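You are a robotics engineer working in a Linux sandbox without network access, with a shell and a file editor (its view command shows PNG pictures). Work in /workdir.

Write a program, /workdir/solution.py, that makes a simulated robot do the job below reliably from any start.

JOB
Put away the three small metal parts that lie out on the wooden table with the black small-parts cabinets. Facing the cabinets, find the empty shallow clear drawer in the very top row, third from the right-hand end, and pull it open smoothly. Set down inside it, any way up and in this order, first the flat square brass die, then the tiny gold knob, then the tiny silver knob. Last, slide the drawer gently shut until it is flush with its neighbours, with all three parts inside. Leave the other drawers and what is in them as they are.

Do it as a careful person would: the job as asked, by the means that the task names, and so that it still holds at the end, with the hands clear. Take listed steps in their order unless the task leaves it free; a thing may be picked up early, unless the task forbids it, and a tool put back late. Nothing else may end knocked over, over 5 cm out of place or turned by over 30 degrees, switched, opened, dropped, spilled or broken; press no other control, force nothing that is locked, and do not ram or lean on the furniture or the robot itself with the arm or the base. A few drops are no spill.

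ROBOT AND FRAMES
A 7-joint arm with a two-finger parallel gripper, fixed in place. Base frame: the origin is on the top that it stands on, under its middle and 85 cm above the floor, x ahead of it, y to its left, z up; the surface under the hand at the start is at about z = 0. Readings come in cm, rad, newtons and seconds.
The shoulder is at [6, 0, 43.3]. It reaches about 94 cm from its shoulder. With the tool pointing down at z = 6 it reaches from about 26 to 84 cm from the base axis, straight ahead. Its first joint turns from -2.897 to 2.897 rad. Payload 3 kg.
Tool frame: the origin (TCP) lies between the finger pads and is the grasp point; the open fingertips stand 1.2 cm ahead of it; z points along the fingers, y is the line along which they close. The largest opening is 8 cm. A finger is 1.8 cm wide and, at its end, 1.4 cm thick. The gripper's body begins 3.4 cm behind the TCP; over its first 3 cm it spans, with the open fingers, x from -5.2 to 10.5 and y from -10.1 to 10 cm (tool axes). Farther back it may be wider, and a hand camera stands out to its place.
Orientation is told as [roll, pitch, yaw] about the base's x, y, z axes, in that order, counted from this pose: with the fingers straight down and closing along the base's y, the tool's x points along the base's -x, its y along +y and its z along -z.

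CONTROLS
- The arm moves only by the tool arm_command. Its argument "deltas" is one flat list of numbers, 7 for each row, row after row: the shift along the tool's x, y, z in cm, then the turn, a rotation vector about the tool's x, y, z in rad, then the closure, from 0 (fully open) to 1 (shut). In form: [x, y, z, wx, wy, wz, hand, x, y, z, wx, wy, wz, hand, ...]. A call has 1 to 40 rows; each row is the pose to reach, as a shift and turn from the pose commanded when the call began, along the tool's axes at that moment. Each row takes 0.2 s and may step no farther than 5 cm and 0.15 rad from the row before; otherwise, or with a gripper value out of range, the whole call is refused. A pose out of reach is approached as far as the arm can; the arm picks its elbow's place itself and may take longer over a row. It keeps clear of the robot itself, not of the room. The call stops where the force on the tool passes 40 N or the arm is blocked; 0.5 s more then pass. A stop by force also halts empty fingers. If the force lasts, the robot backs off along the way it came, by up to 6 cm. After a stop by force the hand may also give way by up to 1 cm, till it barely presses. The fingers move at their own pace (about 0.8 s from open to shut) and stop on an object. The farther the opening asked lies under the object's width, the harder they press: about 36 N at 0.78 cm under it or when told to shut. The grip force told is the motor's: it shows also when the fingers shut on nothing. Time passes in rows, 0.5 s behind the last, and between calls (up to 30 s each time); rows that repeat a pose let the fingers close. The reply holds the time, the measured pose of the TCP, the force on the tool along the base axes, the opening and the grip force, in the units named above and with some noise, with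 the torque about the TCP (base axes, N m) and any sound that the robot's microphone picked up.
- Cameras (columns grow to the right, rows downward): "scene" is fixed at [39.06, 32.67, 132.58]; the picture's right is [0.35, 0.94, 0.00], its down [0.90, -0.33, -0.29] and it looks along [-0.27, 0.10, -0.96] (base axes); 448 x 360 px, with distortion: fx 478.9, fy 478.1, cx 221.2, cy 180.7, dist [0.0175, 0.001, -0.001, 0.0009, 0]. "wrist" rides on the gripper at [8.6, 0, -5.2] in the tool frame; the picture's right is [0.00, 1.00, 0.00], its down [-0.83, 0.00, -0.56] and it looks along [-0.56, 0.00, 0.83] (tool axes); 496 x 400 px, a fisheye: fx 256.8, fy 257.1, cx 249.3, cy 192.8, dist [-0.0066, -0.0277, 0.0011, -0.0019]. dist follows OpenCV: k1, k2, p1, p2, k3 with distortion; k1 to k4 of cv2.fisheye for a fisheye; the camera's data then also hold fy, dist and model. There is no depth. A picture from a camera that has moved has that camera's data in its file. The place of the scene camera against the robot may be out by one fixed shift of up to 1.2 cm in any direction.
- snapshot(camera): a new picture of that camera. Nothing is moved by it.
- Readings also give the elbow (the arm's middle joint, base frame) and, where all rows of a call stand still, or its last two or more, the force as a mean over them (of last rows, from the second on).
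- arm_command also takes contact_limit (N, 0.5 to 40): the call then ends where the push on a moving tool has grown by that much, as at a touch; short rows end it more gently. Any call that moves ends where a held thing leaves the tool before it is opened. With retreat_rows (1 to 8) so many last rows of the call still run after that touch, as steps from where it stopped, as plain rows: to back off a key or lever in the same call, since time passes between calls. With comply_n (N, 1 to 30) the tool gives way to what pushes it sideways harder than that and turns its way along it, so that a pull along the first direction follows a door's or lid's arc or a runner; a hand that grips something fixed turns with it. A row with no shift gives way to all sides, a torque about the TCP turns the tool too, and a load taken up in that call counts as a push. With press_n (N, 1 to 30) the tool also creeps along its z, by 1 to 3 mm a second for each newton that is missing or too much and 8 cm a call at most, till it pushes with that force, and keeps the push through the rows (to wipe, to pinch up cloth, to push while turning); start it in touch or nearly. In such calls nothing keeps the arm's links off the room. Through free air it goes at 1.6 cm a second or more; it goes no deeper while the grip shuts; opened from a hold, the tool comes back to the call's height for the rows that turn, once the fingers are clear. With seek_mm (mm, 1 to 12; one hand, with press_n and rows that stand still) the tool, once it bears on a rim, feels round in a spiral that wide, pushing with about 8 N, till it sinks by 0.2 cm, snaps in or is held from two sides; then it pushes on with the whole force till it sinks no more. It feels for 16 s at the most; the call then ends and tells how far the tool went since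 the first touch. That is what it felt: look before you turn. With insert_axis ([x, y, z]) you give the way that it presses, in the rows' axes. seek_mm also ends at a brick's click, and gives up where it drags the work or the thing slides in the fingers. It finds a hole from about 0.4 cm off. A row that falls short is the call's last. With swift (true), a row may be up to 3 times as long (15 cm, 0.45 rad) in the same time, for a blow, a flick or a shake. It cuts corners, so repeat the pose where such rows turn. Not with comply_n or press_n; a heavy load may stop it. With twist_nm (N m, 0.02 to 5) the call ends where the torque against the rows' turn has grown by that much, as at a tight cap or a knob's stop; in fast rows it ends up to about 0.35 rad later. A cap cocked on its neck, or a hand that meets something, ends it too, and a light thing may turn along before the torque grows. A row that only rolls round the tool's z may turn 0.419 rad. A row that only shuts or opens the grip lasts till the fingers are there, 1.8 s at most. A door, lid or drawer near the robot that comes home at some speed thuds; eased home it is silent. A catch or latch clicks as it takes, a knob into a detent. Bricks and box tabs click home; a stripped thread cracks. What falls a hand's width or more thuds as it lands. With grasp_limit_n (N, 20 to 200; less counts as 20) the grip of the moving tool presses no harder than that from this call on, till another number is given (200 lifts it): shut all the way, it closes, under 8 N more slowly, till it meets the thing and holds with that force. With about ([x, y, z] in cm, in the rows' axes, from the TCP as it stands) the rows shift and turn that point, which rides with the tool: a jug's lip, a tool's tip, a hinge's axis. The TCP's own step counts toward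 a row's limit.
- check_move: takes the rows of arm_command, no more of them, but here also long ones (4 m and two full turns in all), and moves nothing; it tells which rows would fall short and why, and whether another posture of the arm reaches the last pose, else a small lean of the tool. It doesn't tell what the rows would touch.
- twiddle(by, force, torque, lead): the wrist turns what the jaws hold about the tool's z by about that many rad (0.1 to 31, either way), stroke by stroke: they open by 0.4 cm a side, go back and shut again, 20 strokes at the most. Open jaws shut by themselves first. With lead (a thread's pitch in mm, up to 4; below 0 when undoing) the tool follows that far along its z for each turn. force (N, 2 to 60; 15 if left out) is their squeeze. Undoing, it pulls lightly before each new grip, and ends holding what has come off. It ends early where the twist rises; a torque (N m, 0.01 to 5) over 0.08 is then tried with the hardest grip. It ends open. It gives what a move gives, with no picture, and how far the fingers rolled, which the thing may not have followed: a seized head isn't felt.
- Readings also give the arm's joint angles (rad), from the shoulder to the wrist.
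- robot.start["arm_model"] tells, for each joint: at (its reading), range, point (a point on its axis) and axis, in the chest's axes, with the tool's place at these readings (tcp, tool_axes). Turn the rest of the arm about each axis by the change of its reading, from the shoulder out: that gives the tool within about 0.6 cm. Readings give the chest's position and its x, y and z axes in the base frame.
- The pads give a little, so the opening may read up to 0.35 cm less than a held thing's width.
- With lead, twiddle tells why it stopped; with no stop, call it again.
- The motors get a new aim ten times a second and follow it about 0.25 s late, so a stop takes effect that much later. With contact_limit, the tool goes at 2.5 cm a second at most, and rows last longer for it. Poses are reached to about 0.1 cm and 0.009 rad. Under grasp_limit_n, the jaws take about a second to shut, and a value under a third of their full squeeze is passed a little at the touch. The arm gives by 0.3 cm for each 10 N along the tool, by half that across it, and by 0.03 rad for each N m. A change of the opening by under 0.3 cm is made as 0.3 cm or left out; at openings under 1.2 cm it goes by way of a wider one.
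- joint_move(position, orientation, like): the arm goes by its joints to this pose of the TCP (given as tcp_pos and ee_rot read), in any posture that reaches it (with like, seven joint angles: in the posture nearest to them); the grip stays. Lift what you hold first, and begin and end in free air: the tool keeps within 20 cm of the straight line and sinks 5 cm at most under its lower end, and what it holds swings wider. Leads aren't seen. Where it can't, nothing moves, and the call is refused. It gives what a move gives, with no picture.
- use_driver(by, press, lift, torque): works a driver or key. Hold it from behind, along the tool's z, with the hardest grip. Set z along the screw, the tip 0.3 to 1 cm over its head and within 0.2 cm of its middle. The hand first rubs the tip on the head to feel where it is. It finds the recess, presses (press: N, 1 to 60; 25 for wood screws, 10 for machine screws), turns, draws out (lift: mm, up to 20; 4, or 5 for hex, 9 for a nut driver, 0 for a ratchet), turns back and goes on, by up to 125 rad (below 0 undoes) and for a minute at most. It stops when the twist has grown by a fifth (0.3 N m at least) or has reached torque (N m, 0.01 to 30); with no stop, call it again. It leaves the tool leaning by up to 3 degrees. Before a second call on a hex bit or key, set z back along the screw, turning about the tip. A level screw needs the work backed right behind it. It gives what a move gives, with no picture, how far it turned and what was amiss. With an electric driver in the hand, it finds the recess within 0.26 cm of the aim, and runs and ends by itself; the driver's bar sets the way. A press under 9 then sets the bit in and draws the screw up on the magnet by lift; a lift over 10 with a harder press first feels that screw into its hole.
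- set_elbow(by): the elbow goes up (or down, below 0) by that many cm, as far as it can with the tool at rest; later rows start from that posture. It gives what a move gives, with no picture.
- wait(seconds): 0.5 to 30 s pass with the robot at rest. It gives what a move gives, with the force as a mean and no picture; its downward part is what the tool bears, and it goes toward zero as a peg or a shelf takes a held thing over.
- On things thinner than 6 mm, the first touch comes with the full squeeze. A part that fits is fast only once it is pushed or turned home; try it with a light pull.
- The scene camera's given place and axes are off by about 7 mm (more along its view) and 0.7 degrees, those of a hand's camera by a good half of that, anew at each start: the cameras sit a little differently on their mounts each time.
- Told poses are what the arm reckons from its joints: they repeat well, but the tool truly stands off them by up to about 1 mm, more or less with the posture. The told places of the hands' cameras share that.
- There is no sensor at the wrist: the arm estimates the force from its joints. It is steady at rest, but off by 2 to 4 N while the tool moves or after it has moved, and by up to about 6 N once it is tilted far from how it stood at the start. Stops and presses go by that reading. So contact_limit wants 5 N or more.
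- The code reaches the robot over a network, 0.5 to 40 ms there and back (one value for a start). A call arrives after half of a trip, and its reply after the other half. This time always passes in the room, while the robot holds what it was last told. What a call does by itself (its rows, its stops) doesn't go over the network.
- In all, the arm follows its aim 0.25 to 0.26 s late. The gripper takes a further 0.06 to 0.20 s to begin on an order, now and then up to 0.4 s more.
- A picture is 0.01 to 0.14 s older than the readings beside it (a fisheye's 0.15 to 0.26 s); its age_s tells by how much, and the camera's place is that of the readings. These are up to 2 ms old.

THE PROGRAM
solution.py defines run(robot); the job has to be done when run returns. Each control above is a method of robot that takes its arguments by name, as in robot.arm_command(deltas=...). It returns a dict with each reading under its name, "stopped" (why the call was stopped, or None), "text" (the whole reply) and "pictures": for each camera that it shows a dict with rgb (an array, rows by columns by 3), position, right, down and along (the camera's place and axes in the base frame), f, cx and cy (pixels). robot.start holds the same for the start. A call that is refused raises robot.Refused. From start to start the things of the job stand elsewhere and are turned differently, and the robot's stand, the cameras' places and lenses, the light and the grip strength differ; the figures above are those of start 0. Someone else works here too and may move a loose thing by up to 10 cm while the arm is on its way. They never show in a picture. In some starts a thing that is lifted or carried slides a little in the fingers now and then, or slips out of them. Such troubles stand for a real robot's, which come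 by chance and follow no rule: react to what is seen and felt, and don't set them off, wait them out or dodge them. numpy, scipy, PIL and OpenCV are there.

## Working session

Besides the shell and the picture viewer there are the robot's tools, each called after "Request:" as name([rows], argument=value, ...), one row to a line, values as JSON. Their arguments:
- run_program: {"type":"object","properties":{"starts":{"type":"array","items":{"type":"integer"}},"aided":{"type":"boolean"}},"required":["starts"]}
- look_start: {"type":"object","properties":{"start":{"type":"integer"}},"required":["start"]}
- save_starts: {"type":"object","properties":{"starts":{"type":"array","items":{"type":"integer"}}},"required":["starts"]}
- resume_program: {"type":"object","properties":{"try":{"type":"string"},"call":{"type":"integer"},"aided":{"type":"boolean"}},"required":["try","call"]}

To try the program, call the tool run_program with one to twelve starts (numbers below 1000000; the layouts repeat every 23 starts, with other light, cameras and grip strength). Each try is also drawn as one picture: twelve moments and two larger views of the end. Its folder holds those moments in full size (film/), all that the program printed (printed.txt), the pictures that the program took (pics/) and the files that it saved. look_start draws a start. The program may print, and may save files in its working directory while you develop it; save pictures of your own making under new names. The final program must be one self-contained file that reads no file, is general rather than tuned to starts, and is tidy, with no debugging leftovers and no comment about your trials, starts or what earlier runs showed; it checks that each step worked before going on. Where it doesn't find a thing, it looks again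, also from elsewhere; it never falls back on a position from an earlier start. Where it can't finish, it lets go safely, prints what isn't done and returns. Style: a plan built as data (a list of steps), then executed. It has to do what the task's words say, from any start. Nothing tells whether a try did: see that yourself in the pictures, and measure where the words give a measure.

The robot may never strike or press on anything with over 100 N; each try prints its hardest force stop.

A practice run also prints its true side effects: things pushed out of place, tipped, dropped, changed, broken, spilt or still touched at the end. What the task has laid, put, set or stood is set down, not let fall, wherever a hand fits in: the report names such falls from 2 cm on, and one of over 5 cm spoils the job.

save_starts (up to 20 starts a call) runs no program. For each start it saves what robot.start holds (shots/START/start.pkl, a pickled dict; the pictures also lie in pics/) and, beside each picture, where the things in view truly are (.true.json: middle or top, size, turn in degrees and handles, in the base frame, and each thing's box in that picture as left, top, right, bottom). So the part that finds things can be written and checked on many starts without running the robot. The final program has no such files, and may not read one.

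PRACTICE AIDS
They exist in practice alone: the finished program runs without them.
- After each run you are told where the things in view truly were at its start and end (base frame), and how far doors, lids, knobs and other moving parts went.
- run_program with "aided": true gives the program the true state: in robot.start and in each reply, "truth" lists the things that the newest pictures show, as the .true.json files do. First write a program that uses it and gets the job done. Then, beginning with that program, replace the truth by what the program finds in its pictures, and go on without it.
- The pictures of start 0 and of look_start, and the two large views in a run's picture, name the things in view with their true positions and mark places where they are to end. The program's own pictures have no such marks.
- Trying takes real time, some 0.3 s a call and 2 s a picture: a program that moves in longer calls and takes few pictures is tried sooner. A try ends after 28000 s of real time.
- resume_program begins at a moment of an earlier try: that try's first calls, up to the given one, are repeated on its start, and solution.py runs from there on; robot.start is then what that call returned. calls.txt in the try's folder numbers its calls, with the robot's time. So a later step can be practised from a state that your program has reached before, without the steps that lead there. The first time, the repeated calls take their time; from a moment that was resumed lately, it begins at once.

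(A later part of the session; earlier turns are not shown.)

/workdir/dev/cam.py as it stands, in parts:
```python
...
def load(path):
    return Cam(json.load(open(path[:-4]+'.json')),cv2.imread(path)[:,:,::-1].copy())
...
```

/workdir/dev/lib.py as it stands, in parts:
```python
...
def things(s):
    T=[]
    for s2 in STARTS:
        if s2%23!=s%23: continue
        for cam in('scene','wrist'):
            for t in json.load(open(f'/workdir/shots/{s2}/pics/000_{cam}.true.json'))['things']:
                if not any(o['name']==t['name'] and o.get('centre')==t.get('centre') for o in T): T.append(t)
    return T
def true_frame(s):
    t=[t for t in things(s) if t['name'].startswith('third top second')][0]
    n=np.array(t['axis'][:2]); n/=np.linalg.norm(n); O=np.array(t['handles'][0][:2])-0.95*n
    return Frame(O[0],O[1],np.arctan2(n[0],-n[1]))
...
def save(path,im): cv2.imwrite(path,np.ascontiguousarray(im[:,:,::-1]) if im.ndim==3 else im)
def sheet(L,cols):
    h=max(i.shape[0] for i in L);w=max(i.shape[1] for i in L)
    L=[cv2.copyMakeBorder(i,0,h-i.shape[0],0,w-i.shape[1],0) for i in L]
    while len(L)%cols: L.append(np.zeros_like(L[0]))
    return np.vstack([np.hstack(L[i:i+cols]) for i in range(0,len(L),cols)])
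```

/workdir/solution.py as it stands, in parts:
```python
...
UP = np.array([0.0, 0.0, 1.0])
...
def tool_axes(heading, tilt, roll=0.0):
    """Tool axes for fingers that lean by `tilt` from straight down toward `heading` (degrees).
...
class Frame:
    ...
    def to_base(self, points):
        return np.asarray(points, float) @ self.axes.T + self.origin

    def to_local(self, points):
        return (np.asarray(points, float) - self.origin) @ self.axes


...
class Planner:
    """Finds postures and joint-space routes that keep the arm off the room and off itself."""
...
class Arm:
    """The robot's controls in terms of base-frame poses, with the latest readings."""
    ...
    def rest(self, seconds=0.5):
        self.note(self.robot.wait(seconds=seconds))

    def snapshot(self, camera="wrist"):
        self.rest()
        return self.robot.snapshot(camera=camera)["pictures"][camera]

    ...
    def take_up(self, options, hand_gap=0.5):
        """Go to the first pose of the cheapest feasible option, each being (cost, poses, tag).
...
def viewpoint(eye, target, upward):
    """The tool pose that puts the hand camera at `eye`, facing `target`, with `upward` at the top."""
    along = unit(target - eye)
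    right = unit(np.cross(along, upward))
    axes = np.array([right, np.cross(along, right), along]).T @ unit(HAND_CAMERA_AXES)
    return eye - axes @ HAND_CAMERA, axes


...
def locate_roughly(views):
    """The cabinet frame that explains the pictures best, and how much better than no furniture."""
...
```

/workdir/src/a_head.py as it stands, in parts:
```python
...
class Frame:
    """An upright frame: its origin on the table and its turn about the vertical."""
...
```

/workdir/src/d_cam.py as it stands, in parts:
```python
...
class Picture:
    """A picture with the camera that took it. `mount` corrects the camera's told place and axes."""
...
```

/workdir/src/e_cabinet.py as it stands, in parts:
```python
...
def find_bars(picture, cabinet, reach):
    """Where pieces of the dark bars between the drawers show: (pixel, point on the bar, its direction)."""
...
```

Request:
run_program(starts=[0,2,12,18])

```text
start 0: the program ran to its end; ended at 27 s after 20 calls; force stops 0; side effects: none; picture: runs/012_start0/film.png
truly, at the start (base frame, cm): third top second small parts cabinet drawer middle [7.5, 63.4, 54.9], slid to 0.0 (shut 0.0, open 12.5); brass die middle [31.6, 20.6, 0.6], turned -157.0 degrees; lid knob middle [25.6, 12.2, 1.1], turned 170.0 degrees; lid knob middle [40.9, 41.1, 1.1], turned 135.0 degrees; fourth top right small parts cabinet drawer middle [-10.6, 45.3, 54.9], slid to 0.0 (shut 0.0, open 12.5); third top left small parts cabinet drawer middle [0.7, 56.5, 54.9], slid to 0.0 (shut 0.0, open 12.5); fourth top third small parts cabinet drawer middle [-17.4, 38.4, 54.9], slid to 0.0 (shut 0.0, open 12.5); fourth second right small parts cabinet drawer middle [-10.6, 45.3, 47.6], slid to 0.0 (shut 0.0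, open 12.5); third second left small parts cabinet drawer middle [0.7, 56.5, 47.6], slid to 0.0 (shut 0.0, open 12.5); fourth second third small parts cabinet drawer middle [-17.4, 38.4, 47.6], slid to 0.0 (shut 0.0, open 12.5); fourth top second small parts cabinet drawer middle [-24.3, 31.6, 54.9], slid to 0.0 (shut 0.0, open 12.5); third second second small parts cabinet drawer middle [7.5, 63.4, 47.6], slid to 0.0 (shut 0.0, open 12.5); fourth third right small parts cabinet drawer middle [-10.6, 45.3, 40.3], slid to 0.0 (shut 0.0, open 12.5); third third left small parts cabinet drawer middle [0.7, 56.5, 40.3], slid to 0.0 (shut 0.0, open 12.5); third top third small parts cabinet drawer middle [14.4, 70.2, 54.9], slid to 0.0 (shut 0.0, open 12.5); fourth third third small parts cabinet drawer middle [-17.4, 38.4, 40.3], slid to 0.0 (shut 0.0, open 12.5)
truly, at the end (base frame, cm): third top second small parts cabinet drawer middle [7.5, 63.4, 54.9], slid to 0.0 (shut 0.0, open 12.5); brass die middle [31.6, 20.6, 0.6], turned -157.0 degrees; lid knob middle [25.6, 12.2, 1.1], turned 170.0 degrees; lid knob middle [40.9, 41.1, 1.1], turned 135.0 degrees; satin lining middle [50.2, 51.2, 0.1], its own corners [[50.6, 61.3, 0.1], [40.6, 51.8, 0.1], [49.8, 41.5, 0.1], [59.8, 51.0, 0.2]], 100% lying open; store table spares drawer middle [19.9, 25.3, -12.7], slid to 0.0 (shut 0.0, open 32.0); third second small parts cabinet drawer middle [7.5, 63.4, 10.2], slid to 0.0 (shut 0.0, open 12.5); second second small parts cabinet drawer middle [7.5, 63.4, 17.5], slid to 0.0 (shut 0.0, open 12.5); box hinge leaf middle [1.0, 56.2, 8.5], turned to 0.0 degrees (shut 0.0, open 150.0); third left small parts cabinet drawer middle [0.7, 56.5, 10.2], slid to 0.0 (shut 0.0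, open 12.5); bottom second small parts cabinet drawer middle [7.5, 63.4, 2.9], slid to 0.0 (shut 0.0, open 12.5); third third small parts cabinet drawer middle [14.4, 70.2, 10.2], slid to 0.0 (shut 0.0, open 12.5); second left small parts cabinet drawer middle [0.7, 56.5, 17.5], slid to 0.0 (shut 0.0, open 12.5); second third small parts cabinet drawer middle [14.4, 70.2, 17.5], slid to 0.0 (shut 0.0, open 12.5); box hinge middle [0.3, 56.9, 16.1], turned -135.0 degrees; box hinge middle [0.3, 56.9, 8.8], turned -135.0 degrees
truly, parts that move: third top second small parts cabinet drawer slides from 0 (shut) to 125 (open) mm: 0 at the start, 0 to 0 on the way, 0 at the end; fourth top right small parts cabinet drawer slides from 0 (shut) to 125 (open) mm: 0 at the start, 0 to 0 on the way, 0 at the end; third top left small parts cabinet drawer slides from 0 (shut) to 125 (open) mm: 0 at the start, 0 to 0 on the way, 0 at the end; fourth top third small parts cabinet drawer slides from 0 (shut) to 125 (open) mm: 0 at the start, 0 to 0 on the way, 0 at the end; fourth second right small parts cabinet drawer slides from 0 (shut) to 125 (open) mm: 0 at the start, 0 to 0 on the way, 0 at the end; third second left small parts cabinet drawer slides from 0 (shut) to 125 (open) mm: 0 at the start, 0 to 0 on the way, 0 at the end; fourth second third small parts cabinet drawer slides from 0 (shut) to 125 (open) mm: 0 at the start, 0 to 0 on the way, 0 at the end; fourth top second small parts cabinet drawer slides from 0 (shut) to 125 (open) mm: 0 at the start, 0 to 0 on the way, 0 at the end
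(14, -22, 55) 0 [0.67  0.565 0.122 1.627 1.34  1.941 0.941] None
(14, -24, 40) 2 [0.672 1.166 0.239 0.991 1.145 2.25  0.3  ] None
(16, -30, 34) 0 [ 0.916  0.497  0.162  1.808 -0.428  1.012 -1.075] None
(-2, -28, 34) 0 [ 0.855  0.494  0.07   1.881  0.171  1.52  -0.038] None
(10, -32, 13) 1 [ 0.721  0.576  0.143  2.091 -0.005  1.016 -2.991] None
FIT [12.48407383 58.11658888  0.78891498] [-0.11644034  0.19222018 -0.36432225 -0.01363481 -0.00322167  0.00494297] 52

start 2: the program ran to its end; ended at 26 s after 20 calls; force stops 0; side effects: none; picture: runs/012_start2/film.png
truly, at the start (base frame, cm): third top second small parts cabinet drawer middle [30.2, 39.5, 54.9], slid to 0.0 (shut 0.0, open 12.5); brass die middle [26.0, -0.2, 0.6], turned -30.0 degrees; lid knob middle [30.9, -1.8, 1.1], turned -2.0 degrees; third top left small parts cabinet drawer middle [20.5, 39.5, 54.9], slid to 0.0 (shut 0.0, open 12.5); fourth top right small parts cabinet drawer middle [4.6, 39.5, 54.9], slid to 0.0 (shut 0.0, open 12.5); third second left small parts cabinet drawer middle [20.5, 39.5, 47.6], slid to 0.0 (shut 0.0, open 12.5); third top third small parts cabinet drawer middle [39.9, 39.5, 54.9], slid to 0.0 (shut 0.0, open 12.5); third second second small parts cabinet drawer middle [30.2, 39.5, 47.6], slid to 0.0 (shut 0.0, open 12.5); fourth second right small parts cabinet drawer middle [4.6, 39.5, 47.6], slid to 0.0 (shut 0.0, open 12.5); fourth top third small parts cabinet drawer middle [-5.1, 39.5, 54.9], slid to 0.0 (shut 0.0, open 12.5); third second third small parts cabinet drawer middle [39.9, 39.5, 47.6], slid to 0.0 (shut 0.0, open 12.5); third third left small parts cabinet drawer middle [20.5, 39.5, 40.3], slid to 0.0 (shut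 0.0, open 12.5); fourth second third small parts cabinet drawer middle [-5.1, 39.5, 47.6], slid to 0.0 (shut 0.0, open 12.5); third top right small parts cabinet drawer middle [49.6, 39.5, 54.9], slid to 0.0 (shut 0.0, open 12.5); third third second small parts cabinet drawer middle [30.2, 39.5, 40.3], slid to 0.0 (shut 0.0, open 12.5); fourth third right small parts cabinet drawer middle [4.6, 39.5, 40.3], slid to 0.0 (shut 0.0, open 12.5)
truly, at the end (base frame, cm): third top second small parts cabinet drawer middle [30.2, 39.5, 54.9], slid to 0.0 (shut 0.0, open 12.5); brass die middle [26.0, -0.2, 0.6], turned -30.0 degrees; lid knob middle [30.9, -1.8, 1.1], turned -2.0 degrees; lid knob middle [9.1, 11.6, 1.1], turned 140.0 degrees; satin lining middle [51.7, 0.6, 0.1], its own corners [[59.1, 7.5, 0.1], [45.3, 7.8, 0.1], [44.5, -5.9, 0.1], [58.3, -6.2, 0.2]], 100% lying open; store table spares drawer middle [12.0, 3.8, -12.7], slid to 0.0 (shut 0.0, open 32.0); third second small parts cabinet drawer middle [30.2, 39.5, 10.2], slid to 0.0 (shut 0.0, open 12.5); second second small parts cabinet drawer middle [30.2, 39.5, 17.5], slid to 0.0 (shut 0.0, open 12.5); box hinge leaf middle [20.5, 39.0, 8.5], turned to 0.0 degrees (shut 0.0, open 150.0); third left small parts cabinet drawer middle [20.5, 39.5, 10.2], slid to 0.0 (shut 0.0, open 12.5); second left small parts cabinet drawer middle [20.5, 39.5, 17.5], slid to 0.0 (shut 0.0, open 12.5); bottom second small parts cabinet drawer middle [30.2, 39.5, 2.9], slid to 0.0 (shut 0.0, open 12.5); box hinge middle [20.5, 40.1, 16.1], turned 180.0 degrees; third third small parts cabinet drawer middle [39.9, 39.5, 10.2], slid to 0.0 (shut 0.0, open 12.5); box hinge middle [20.5, 40.1, 8.8], turned 180.0 degrees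; second third small parts cabinet drawer middle [39.9, 39.5, 17.5], slid to 0.0 (shut 0.0, open 12.5)
truly, parts that move: third top second small parts cabinet drawer slides from 0 (shut) to 125 (open) mm: 0 at the start, 0 to 0 on the way, 0 at the end; third top left small parts cabinet drawer slides from 0 (shut) to 125 (open) mm: 0 at the start, 0 to 0 on the way, 0 at the end; fourth top right small parts cabinet drawer slides from 0 (shut) to 125 (open) mm: 0 at the start, 0 to 0 on the way, 0 at the end; third second left small parts cabinet drawer slides from 0 (shut) to 125 (open) mm: 0 at the start, 0 to 0 on the way, 0 at the end; third top third small parts cabinet drawer slides from 0 (shut) to 125 (open) mm: 0 at the start, 0 to 0 on the way, 0 at the end; third second second small parts cabinet drawer slides from 0 (shut) to 125 (open) mm: 0 at the start, 0 to 0 on the way, 0 at the end; fourth second right small parts cabinet drawer slides from 0 (shut) to 125 (open) mm: 0 at the start, 0 to 0 on the way, 0 at the end; fourth top third small parts cabinet drawer slides from 0 (shut) to 125 (open) mm: 0 at the start, 0 to 0 on the way, 0 at the end
(14, -22, 55) 0 [ 0.454 -0.038 -0.604  2.452  1.204  1.974  0.681] None
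(14, -24, 40) 0 [ 0.422  0.391 -0.394  1.991  0.805  2.121 -0.953] None
(16, -30, 34) 0 [ 0.527 -0.079 -0.234  2.63  -0.431  0.775 -0.946] None
(-2, -28, 34) 0 [ 0.4   -0.054 -0.305  2.704  0.192  1.255 -0.105] None
(10, -32, 13) 1 [ 1.719 -0.66  -2.028  2.78  -0.874  0.918 -2.445] None
FIT [30.04472344 32.26386982  6.28070869] [ 0.44750671  0.01594425 -0.36770163 -0.00136797 -0.00244369 -0.0011202 ] 65

start 12: the program ran to its end; ended at 28 s after 18 calls; force stops 0; side effects: none; picture: runs/012_start12/film.png
truly, at the start (base frame, cm): third top second small parts cabinet drawer middle [39.5, -30.1, 54.9], slid to 0.0 (shut 0.0, open 12.5); brass die middle [8.8, -40.3, 0.6], turned -61.0 degrees; third top second small parts cabinet drawer inside top [39.7, -30.1, 53.2], turned -90.0 degrees; lid knob middle [0.0, -21.8, 1.1], turned 130.0 degrees; lid knob middle [10.9, -21.9, 1.1], turned -134.0 degrees
truly, at the end (base frame, cm): third top second small parts cabinet drawer middle [39.5, -30.1, 54.9], slid to 0.0 (shut 0.0, open 12.5); brass die middle [8.8, -40.3, 0.6], turned -61.0 degrees; lid knob middle [0.0, -21.8, 1.1], turned 130.0 degrees; lid knob middle [10.9, -21.9, 1.1], turned -134.0 degrees; satin lining middle [0.7, -51.7, 0.1], its own corners [[7.5, -59.1, 0.1], [7.9, -45.3, 0.1], [-5.8, -44.5, 0.1], [-6.2, -58.3, 0.2]], 100% lying open; third second small parts cabinet drawer middle [39.5, -30.1, 10.2], slid to 0.0 (shut 0.0, open 12.5); second second small parts cabinet drawer middle [39.5, -30.1, 17.5], slid to 0.0 (shut 0.0, open 12.5); third third small parts cabinet drawer middle [39.5, -39.8, 10.2], slid to 0.0 (shut 0.0, open 12.5); box hinge leaf middle [39.0, -20.4, 8.5], turned to 0.0 degrees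 (shut 0.0, open 150.0); second third small parts cabinet drawer middle [39.5, -39.8, 17.5], slid to 0.0 (shut 0.0, open 12.5); bottom second small parts cabinet drawer middle [39.5, -30.1, 2.9], slid to 0.0 (shut 0.0, open 12.5); third left small parts cabinet drawer middle [39.5, -20.4, 10.2], slid to 0.0 (shut 0.0, open 12.5); second left small parts cabinet drawer middle [39.5, -20.4, 17.5], slid to 0.0 (shut 0.0, open 12.5); top second small parts cabinet drawer middle [39.5, -30.1, 24.8], slid to 0.0 (shut 0.0, open 12.5); box hinge middle [40.1, -20.4, 16.1], turned 90.0 degrees; box hinge middle [40.1, -20.4, 8.8], turned 90.0 degrees
truly, parts that move: third top second small parts cabinet drawer slides from 0 (shut) to 125 (open) mm: 0 at the start, 0 to 0 on the way, 0 at the end; third top third small parts cabinet drawer slides from 0 (shut) to 125 (open) mm: 0 at the start, 0 to 0 on the way, 0 at the end; third top right small parts cabinet drawer slides from 0 (shut) to 125 (open) mm: 0 at the start, 0 to 0 on the way, 0 at the end; third second third small parts cabinet drawer slides from 0 (shut) to 125 (open) mm: 0 at the start, 0 to 0 on the way, 0 at the end; third second right small parts cabinet drawer slides from 0 (shut) to 125 (open) mm: 0 at the start, 0 to 0 on the way, 0 at the end; third second second small parts cabinet drawer slides from 0 (shut) to 125 (open) mm: 0 at the start, 0 to 0 on the way, 0 at the end; third third third small parts cabinet drawer slides from 0 (shut) to 125 (open) mm: 0 at the start, 0 to 0 on the way, 0 at the end; third third right small parts cabinet drawer slides from 0 (shut) to 125 (open) mm: 0 at the start, 0 to 0 on the way, 0 at the end
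(14, -22, 55) 0 [-1.607  0.171 -0.237  2.19   1.152  2.121  0.688] None
(14, -24, 40) 0 [-1.588  0.574 -0.026  1.663  0.679  2.201 -0.855] None
(16, -30, 34) 0 [-1.466  0.086  0.03   2.429 -0.44   0.775 -1.11 ] None
(-2, -28, 34) 0 [-1.497  0.136 -0.127  2.447  0.101  1.34  -0.195] None
(10, -32, 13) 1 [-1.719  0.319 -0.005  2.592 -0.07   0.775 -3.171] None
FIT [ 32.66348922 -30.06513423   4.71957549] [-0.00655493  0.0822528   0.03767446 -0.00300394 -0.00198156  0.00443342] 63

start 18: the program ran to its end; ended at 31 s after 22 calls; force stops 0; side effects: none; picture: runs/012_start18/film.png
truly, at the start (base frame, cm): third top second small parts cabinet drawer middle [25.1, 39.5, 54.9], slid to 0.0 (shut 0.0, open 12.5); brass die middle [48.5, -8.8, 0.6], turned 95.0 degrees; third top second small parts cabinet drawer inside top [25.1, 39.6, 53.2], turned 0.0 degrees; lid knob middle [31.2, 4.3, 1.1], turned 38.0 degrees; lid knob middle [36.5, 11.9, 1.1], turned 132.0 degrees; third top right small parts cabinet drawer middle [44.5, 39.5, 54.9], slid to 0.0 (shut 0.0, open 12.5); third top third small parts cabinet drawer middle [34.8, 39.5, 54.9], slid to 0.0 (shut 0.0, open 12.5); lid knob middle [34.9, 39.6, 54.3], turned -180.0 degrees; third second right small parts cabinet drawer middle [44.5, 39.5, 47.6], slid to 0.0 (shut 0.0, open 12.5); third second third small parts cabinet drawer middle [34.8, 39.5, 47.6], slid to 0.0 (shut 0.0, open 12.5); third second second small parts cabinet drawer middle [25.1, 39.5, 47.6], slid to 0.0 (shut 0.0, open 12.5); third top left small parts cabinet drawer middle [15.4, 39.5, 54.9], slid to 0.0 (shut 0.0, open 12.5); third third right small parts cabinet drawer middle [44.5, 39.5, 40.3], slid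 to 0.0 (shut 0.0, open 12.5); third third third small parts cabinet drawer middle [34.8, 39.5, 40.3], slid to 0.0 (shut 0.0, open 12.5); third third second small parts cabinet drawer middle [25.1, 39.5, 40.3], slid to 0.0 (shut 0.0, open 12.5); third second left small parts cabinet drawer middle [15.4, 39.5, 47.6], slid to 0.0 (shut 0.0, open 12.5)
truly, at the end (base frame, cm): third top second small parts cabinet drawer middle [25.1, 39.5, 54.9], slid to 0.0 (shut 0.0, open 12.5); brass die middle [48.5, -8.8, 0.6], turned 95.0 degrees; third top second small parts cabinet drawer inside top [25.1, 39.6, 53.2], turned 0.0 degrees; lid knob middle [31.2, 4.3, 1.1], turned 38.0 degrees; lid knob middle [36.5, 11.9, 1.1], turned 132.0 degrees; satin lining middle [46.7, 0.7, 0.1], its own corners [[54.1, 7.5, 0.1], [40.3, 7.9, 0.1], [39.5, -5.9, 0.1], [53.3, -6.2, 0.2]], 100% lying open; store table spares drawer middle [7.0, 3.8, -12.7], slid to 0.0 (shut 0.0, open 32.0); third second small parts cabinet drawer middle [25.1, 39.5, 10.2], slid to 0.0 (shut 0.0, open 12.5); box hinge leaf middle [15.4, 39.0, 8.5], turned to 0.0 degrees (shut 0.0, open 150.0); third left small parts cabinet drawer middle [15.4, 39.5, 10.2], slid to 0.0 (shut 0.0, open 12.5); bottom second small parts cabinet drawer middle [25.1, 39.5, 2.9], slid to 0.0 (shut 0.0, open 12.5); second left small parts cabinet drawer middle [15.4, 39.5, 17.5], slid to 0.0 (shut 0.0, open 12.5); third third small parts cabinet drawer middle [34.8, 39.5, 10.2], slid to 0.0 (shut 0.0, open 12.5); second third small parts cabinet drawer middle [34.8, 39.5, 17.5], slid to 0.0 (shut 0.0, open 12.5); box hinge middle [15.4, 40.1, 16.1], turned -180.0 degrees; box hinge middle [15.4, 40.1, 8.8], turned -180.0 degrees
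truly, parts that move: third top second small parts cabinet drawer slides from 0 (shut) to 125 (open) mm: 0 at the start, 0 to 0 on the way, 0 at the end; third top right small parts cabinet drawer slides from 0 (shut) to 125 (open) mm: 0 at the start, 0 to 0 on the way, 0 at the end; third top third small parts cabinet drawer slides from 0 (shut) to 125 (open) mm: 0 at the start, 0 to 0 on the way, 0 at the end; third second right small parts cabinet drawer slides from 0 (shut) to 125 (open) mm: 0 at the start, 0 to 0 on the way, 0 at the end; third second third small parts cabinet drawer slides from 0 (shut) to 125 (open) mm: 0 at the start, 0 to 0 on the way, 0 at the end; third second second small parts cabinet drawer slides from 0 (shut) to 125 (open) mm: 0 at the start, 0 to 0 on the way, 0 at the end; third top left small parts cabinet drawer slides from 0 (shut) to 125 (open) mm: 0 at the start, 0 to 0 on the way, 0 at the end; third third right small parts cabinet drawer slides from 0 (shut) to 125 (open) mm: 0 at the start, 0 to 0 on the way, 0 at the end
(14, -22, 55) 0 [ 0.421  0.009 -0.588  2.402  1.147  2.053  0.653] None
(14, -24, 40) 0 [ 0.445  0.269 -0.387  2.159  0.77   2.046 -0.979] None
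(16, -30, 34) 0 [ 0.487 -0.218 -0.166  2.787 -0.485  0.74  -0.93 ] None
(-2, -28, 34) 0 [ 1.426 -1.065 -1.557  2.793 -0.675  1.494  0.696] None
(10, -32, 13) 1 [ 1.143  0.291 -0.935  2.944  0.609  0.67  -3.494] None
FIT [2.51485452e+01 3.25719663e+01 2.90506961e-04] [-0.08225006  0.21683209  0.03454105  0.00273662 -0.00840459  0.00141032] 66
```

```bash
cd /workdir && cat > /tmp/t4.py <<'E'
import sys,time; sys.path.insert(0,'/workdir/dev')
from lib import *
L=[]
for s in (12,18):
    shots,qs,pose,m=pickle.load(open(f'runs/012_start{s}/survey.pkl','rb')); F=Frame(*pose)
    for sh in shots[:4]:
        p=Picture(sh,m); im=p.rgb.copy()
        for px,pt,d in find_bars(p,F,0.6): cv2.circle(im,tuple(np.round(px).astype(int)),2,(255,0,0) if d[2] else (0,255,0),-1)
        L.append(im)
save('/tmp/a.png',sheet(L,4))
E
python3 /tmp/t4.py
```

```text
(no output)
```

View /tmp/a.png

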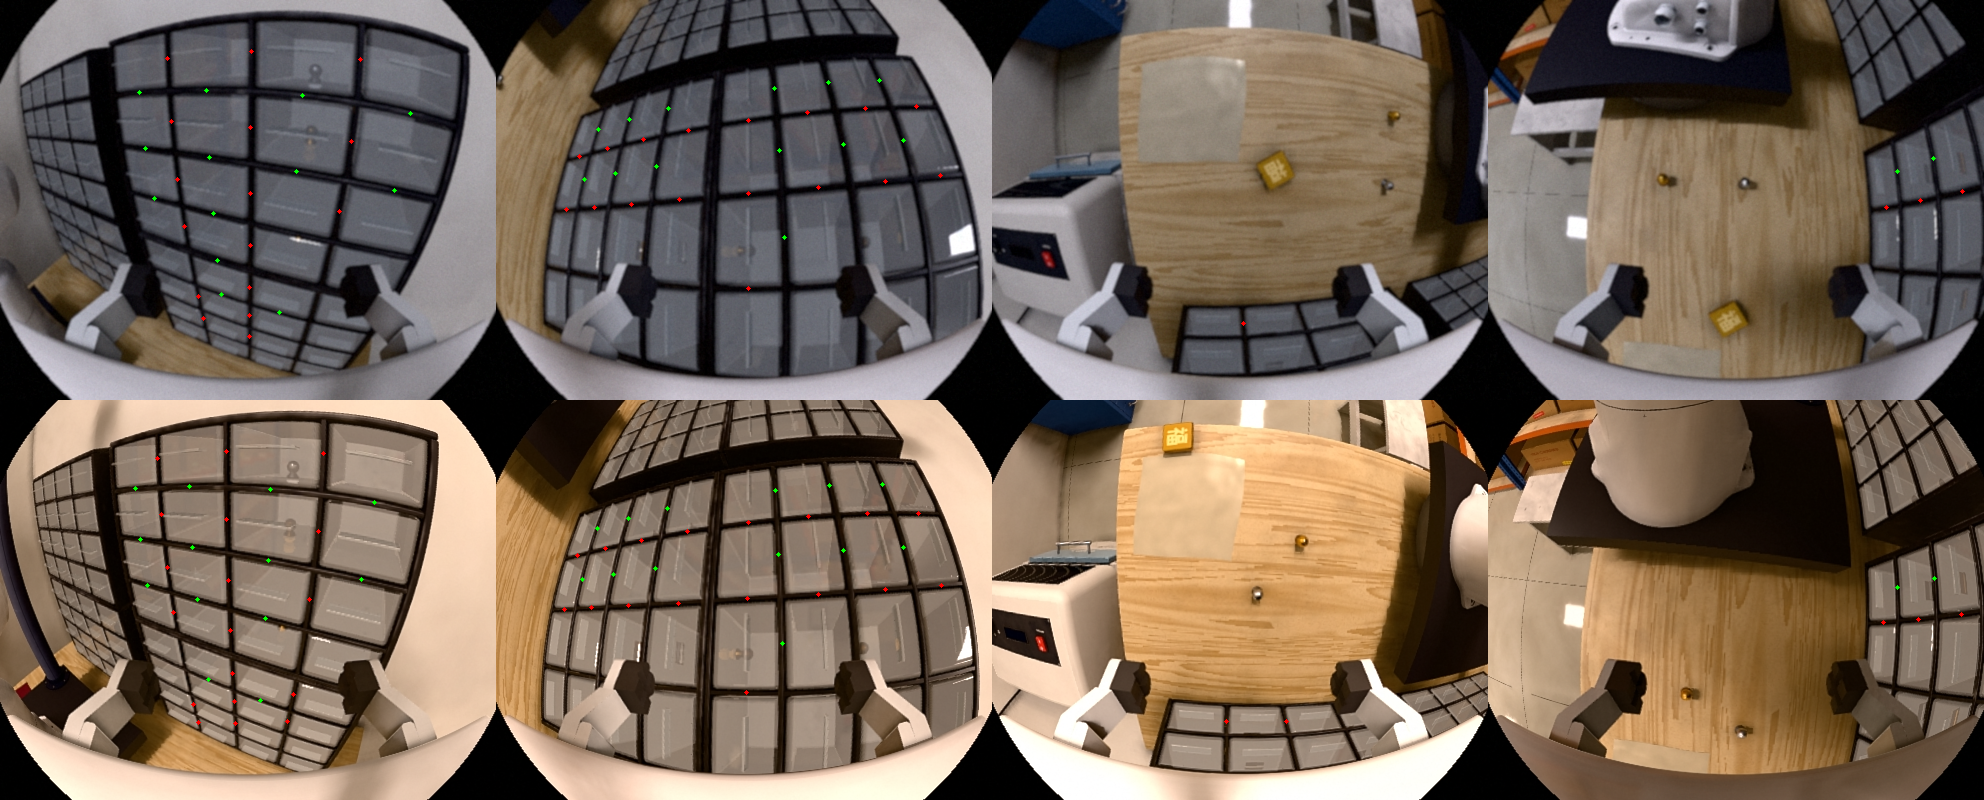

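```bash
cd /workdir && python3 - <<'E'
import sys; sys.path.insert(0,'/workdir/dev')
from lib import *
T={s:[(t['name'],t['centre'],t['yaw']) for t in things(s) if t['name'] in('brass die','lid knob') and t['centre'][2]<3] for s in range(23)}
T[2].append(('lid knob',[9.1,11.6,1.1],0)) if len(T[2])<3 else 0
pickle.dump(T,open('dev/parts.pkl','wb'))
for s in T: print(s,[(n[:3],c[:2],true_frame(s).to_local(c)[:2].round().tolist()) for n,c,y in T[s]])
E
cat > dev/x_survey.py <<'E'


def run(robot):
    import pickle
    arm = Arm(robot)
    views = [(Picture(robot.start["pictures"][c]), arm.q) for c in ("scene", "wrist")]
    F, g = locate_roughly(views)
    arm.planner = P = Planner(F)
    shots, parts = [], {}
    X, Y = F.axes[:, 0], F.axes[:, 1]
    def snap(tag):
        arm.rest(); r = robot.snapshot(camera="wrist"); sh = r["pictures"]["wrist"]
        for t in r["truth"]:
            if t["name"] in ("brass die", "lid knob") and t["centre"][2] < 3: parts[tuple(t["centre"])] = t
        shots.append((tag, sh, arm.q)); views.append((Picture(sh), arm.q))
    def look(tag, eye, tg, ups):
        r = arm.take_up([(0.3 * i, [viewpoint(F.to_base(eye), F.to_base(tg), u)], i) for i, u in enumerate(ups)], P.margin)
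        if r: snap(tag + str(r[1]))
    look("A", (14, -22, 55), (5, 0, 42), [UP, UP - X])
    F, g = locate_roughly(views[1:])
    P.cabinet = F; P.margin = 2.5
    r = arm.take_up([(0.02 * p, [(F.to_base([0, -1.65, 56.5]) - 6 * R[:, 2], R)], p) for p in (15, 30, 45) for R in [tool_axes(F.heading + 90, 90 - p)]])
    if r: snap("T%d" % r[1])
    look("B", (14, -24, 40), (4, 0, 34), [-X, X, UP - X])
    look("C", (10, -17, 38), (10, -6, 8), [Y, Y - X, Y + X])
    look("D", (10, -17, 38), (10, -6, 8), [-X, -X - Y])
    look("E", (12, -24, 34), (12, -16, 0), [X, X - Y, -Y])
    look("F", (-2, -28, 34), (-8, -22, 0), [-X, -X + Y, -X - Y])
    look("L", (10, -32, 13), (-18, -30, 0), [UP, -UP])
    for c, t in list(parts.items()):
        c = np.array(c); az = np.degrees(np.arctan2(c[1], c[0] - 6)) + 180
        r = arm.take_up([(0.01 * tilt + abs(h) * 0.003, [(c - 7 * R[:, 2], R)], tilt) for tilt in (0, 25, 50) for h in (0, 45, -45, 90, -90, 180) for R in [tool_axes(az + h, tilt)]])
        if r: snap("P%d" % r[1])
    print([s[0] for s in shots])
    pickle.dump((shots, list(parts.values()), F.pose), open("survey.pkl", "wb"))
E
cat src/*.py dev/x_survey.py > solution.py
```

```text
0 [('bra', [31.6, 20.6], [-13.0, -40.0]), ('lid', [25.6, 12.2], [-23.0, -42.0]), ('lid', [40.9, 41.1], [8.0, -32.0])]
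1 [('bra', [19.1, -24.3], [0.0, -36.0]), ('lid', [31.6, -27.8], [12.0, -29.0]), ('lid', [7.8, -20.0], [-11.0, -41.0])]
2 [('bra', [26.0, -0.2], [-4.0, -32.0]), ('lid', [30.9, -1.8], [1.0, -34.0]), ('lid', [9.1, 11.6], [-21.0, -21.0])]
3 [('bra', [38.2, -3.5], [-2.0, -36.0]), ('lid', [29.4, -6.2], [-11.0, -38.0]), ('lid', [25.9, 8.9], [-14.0, -23.0])]
4 [('bra', [25.9, 25.3], [6.0, -33.0]), ('lid', [26.3, 41.4], [18.0, -22.0]), ('lid', [29.7, 20.9], [6.0, -38.0])]
5 [('bra', [33.5, 1.0], [-17.0, -31.0]), ('lid', [54.0, -6.8], [4.0, -39.0]), ('lid', [53.4, 2.6], [3.0, -30.0])]
6 [('bra', [20.9, -5.5], [-9.0, -38.0]), ('lid', [39.7, 11.7], [10.0, -20.0]), ('lid', [11.1, 10.7], [-19.0, -21.0])]
7 [('bra', [37.0, 8.9], [7.0, -23.0]), ('lid', [11.1, -8.1], [-19.0, -40.0]), ('lid', [16.1, 4.2], [-14.0, -28.0])]
8 [('bra', [26.4, 14.3], [-11.0, -41.0]), ('lid', [33.2, 27.5], [3.0, -36.0]), ('lid', [21.8, 36.4], [1.0, -22.0])]
9 [('bra', [20.9, 33.4], [-12.0, -23.0]), ('lid', [22.2, 19.2], [-21.0, -34.0]), ('lid', [19.9, 14.1], [-26.0, -36.0])]
10 [('bra', [52.3, 39.3], [15.0, -41.0]), ('lid', [31.7, 42.4], [2.0, -25.0]), ('lid', [31.6, 20.3], [-13.0, -40.0])]
11 [('bra', [29.5, 23.5], [-3.0, -36.0]), ('lid', [35.9, 38.0], [12.0, -31.0]), ('lid', [19.4, 22.3], [-11.0, -30.0])]
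12 [('bra', [8.8, -40.3], [10.0, -23.0]), ('lid', [0.0, -21.8], [-8.0, -32.0]), ('lid', [10.9, -21.9], [-8.0, -21.0])]
13 [('bra', [5.0, -33.3], [3.0, -27.0]), ('lid', [11.6, -20.8], [-9.0, -21.0]), ('lid', [6.8, -39.7], [10.0, -25.0])]
14 [('bra', [28.3, 2.3], [-12.0, -30.0]), ('lid', [31.9, 9.3], [-8.0, -23.0]), ('lid', [26.1, 7.9], [-14.0, -24.0])]
15 [('bra', [30.8, 30.8], [8.0, -32.0]), ('lid', [25.5, 18.2], [-4.0, -37.0]), ('lid', [25.4, 38.4], [10.0, -23.0])]
16 [('bra', [25.3, 26.7], [-13.0, -31.0]), ('lid', [44.3, 33.5], [5.0, -40.0]), ('lid', [39.6, 44.0], [9.0, -29.0])]
17 [('bra', [36.5, 7.3], [-14.0, -25.0]), ('lid', [47.8, 0.5], [-2.0, -32.0]), ('lid', [44.6, 11.6], [-6.0, -21.0])]
18 [('bra', [48.5, -8.8], [23.0, -41.0]), ('lid', [31.2, 4.3], [6.0, -28.0]), ('lid', [36.5, 11.9], [11.0, -20.0])]
19 [('bra', [29.0, -1.2], [-1.0, -33.0]), ('lid', [11.2, -7.9], [-19.0, -40.0]), ('lid', [31.0, -8.3], [1.0, -40.0])]
20 [('bra', [29.4, -2.2], [-1.0, -34.0]), ('lid', [54.1, 11.9], [24.0, -20.0])]
21 [('bra', [18.6, 29.5], [-6.0, -24.0]), ('lid', [32.8, 42.3], [13.0, -25.0]), ('lid', [33.6, 37.5], [10.0, -29.0])]
22 [('bra', [29.6, 7.8], [-6.0, -24.0]), ('lid', [38.5, 7.9], [3.0, -24.0]), ('lid', [23.3, 8.2], [-12.0, -24.0])]
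```

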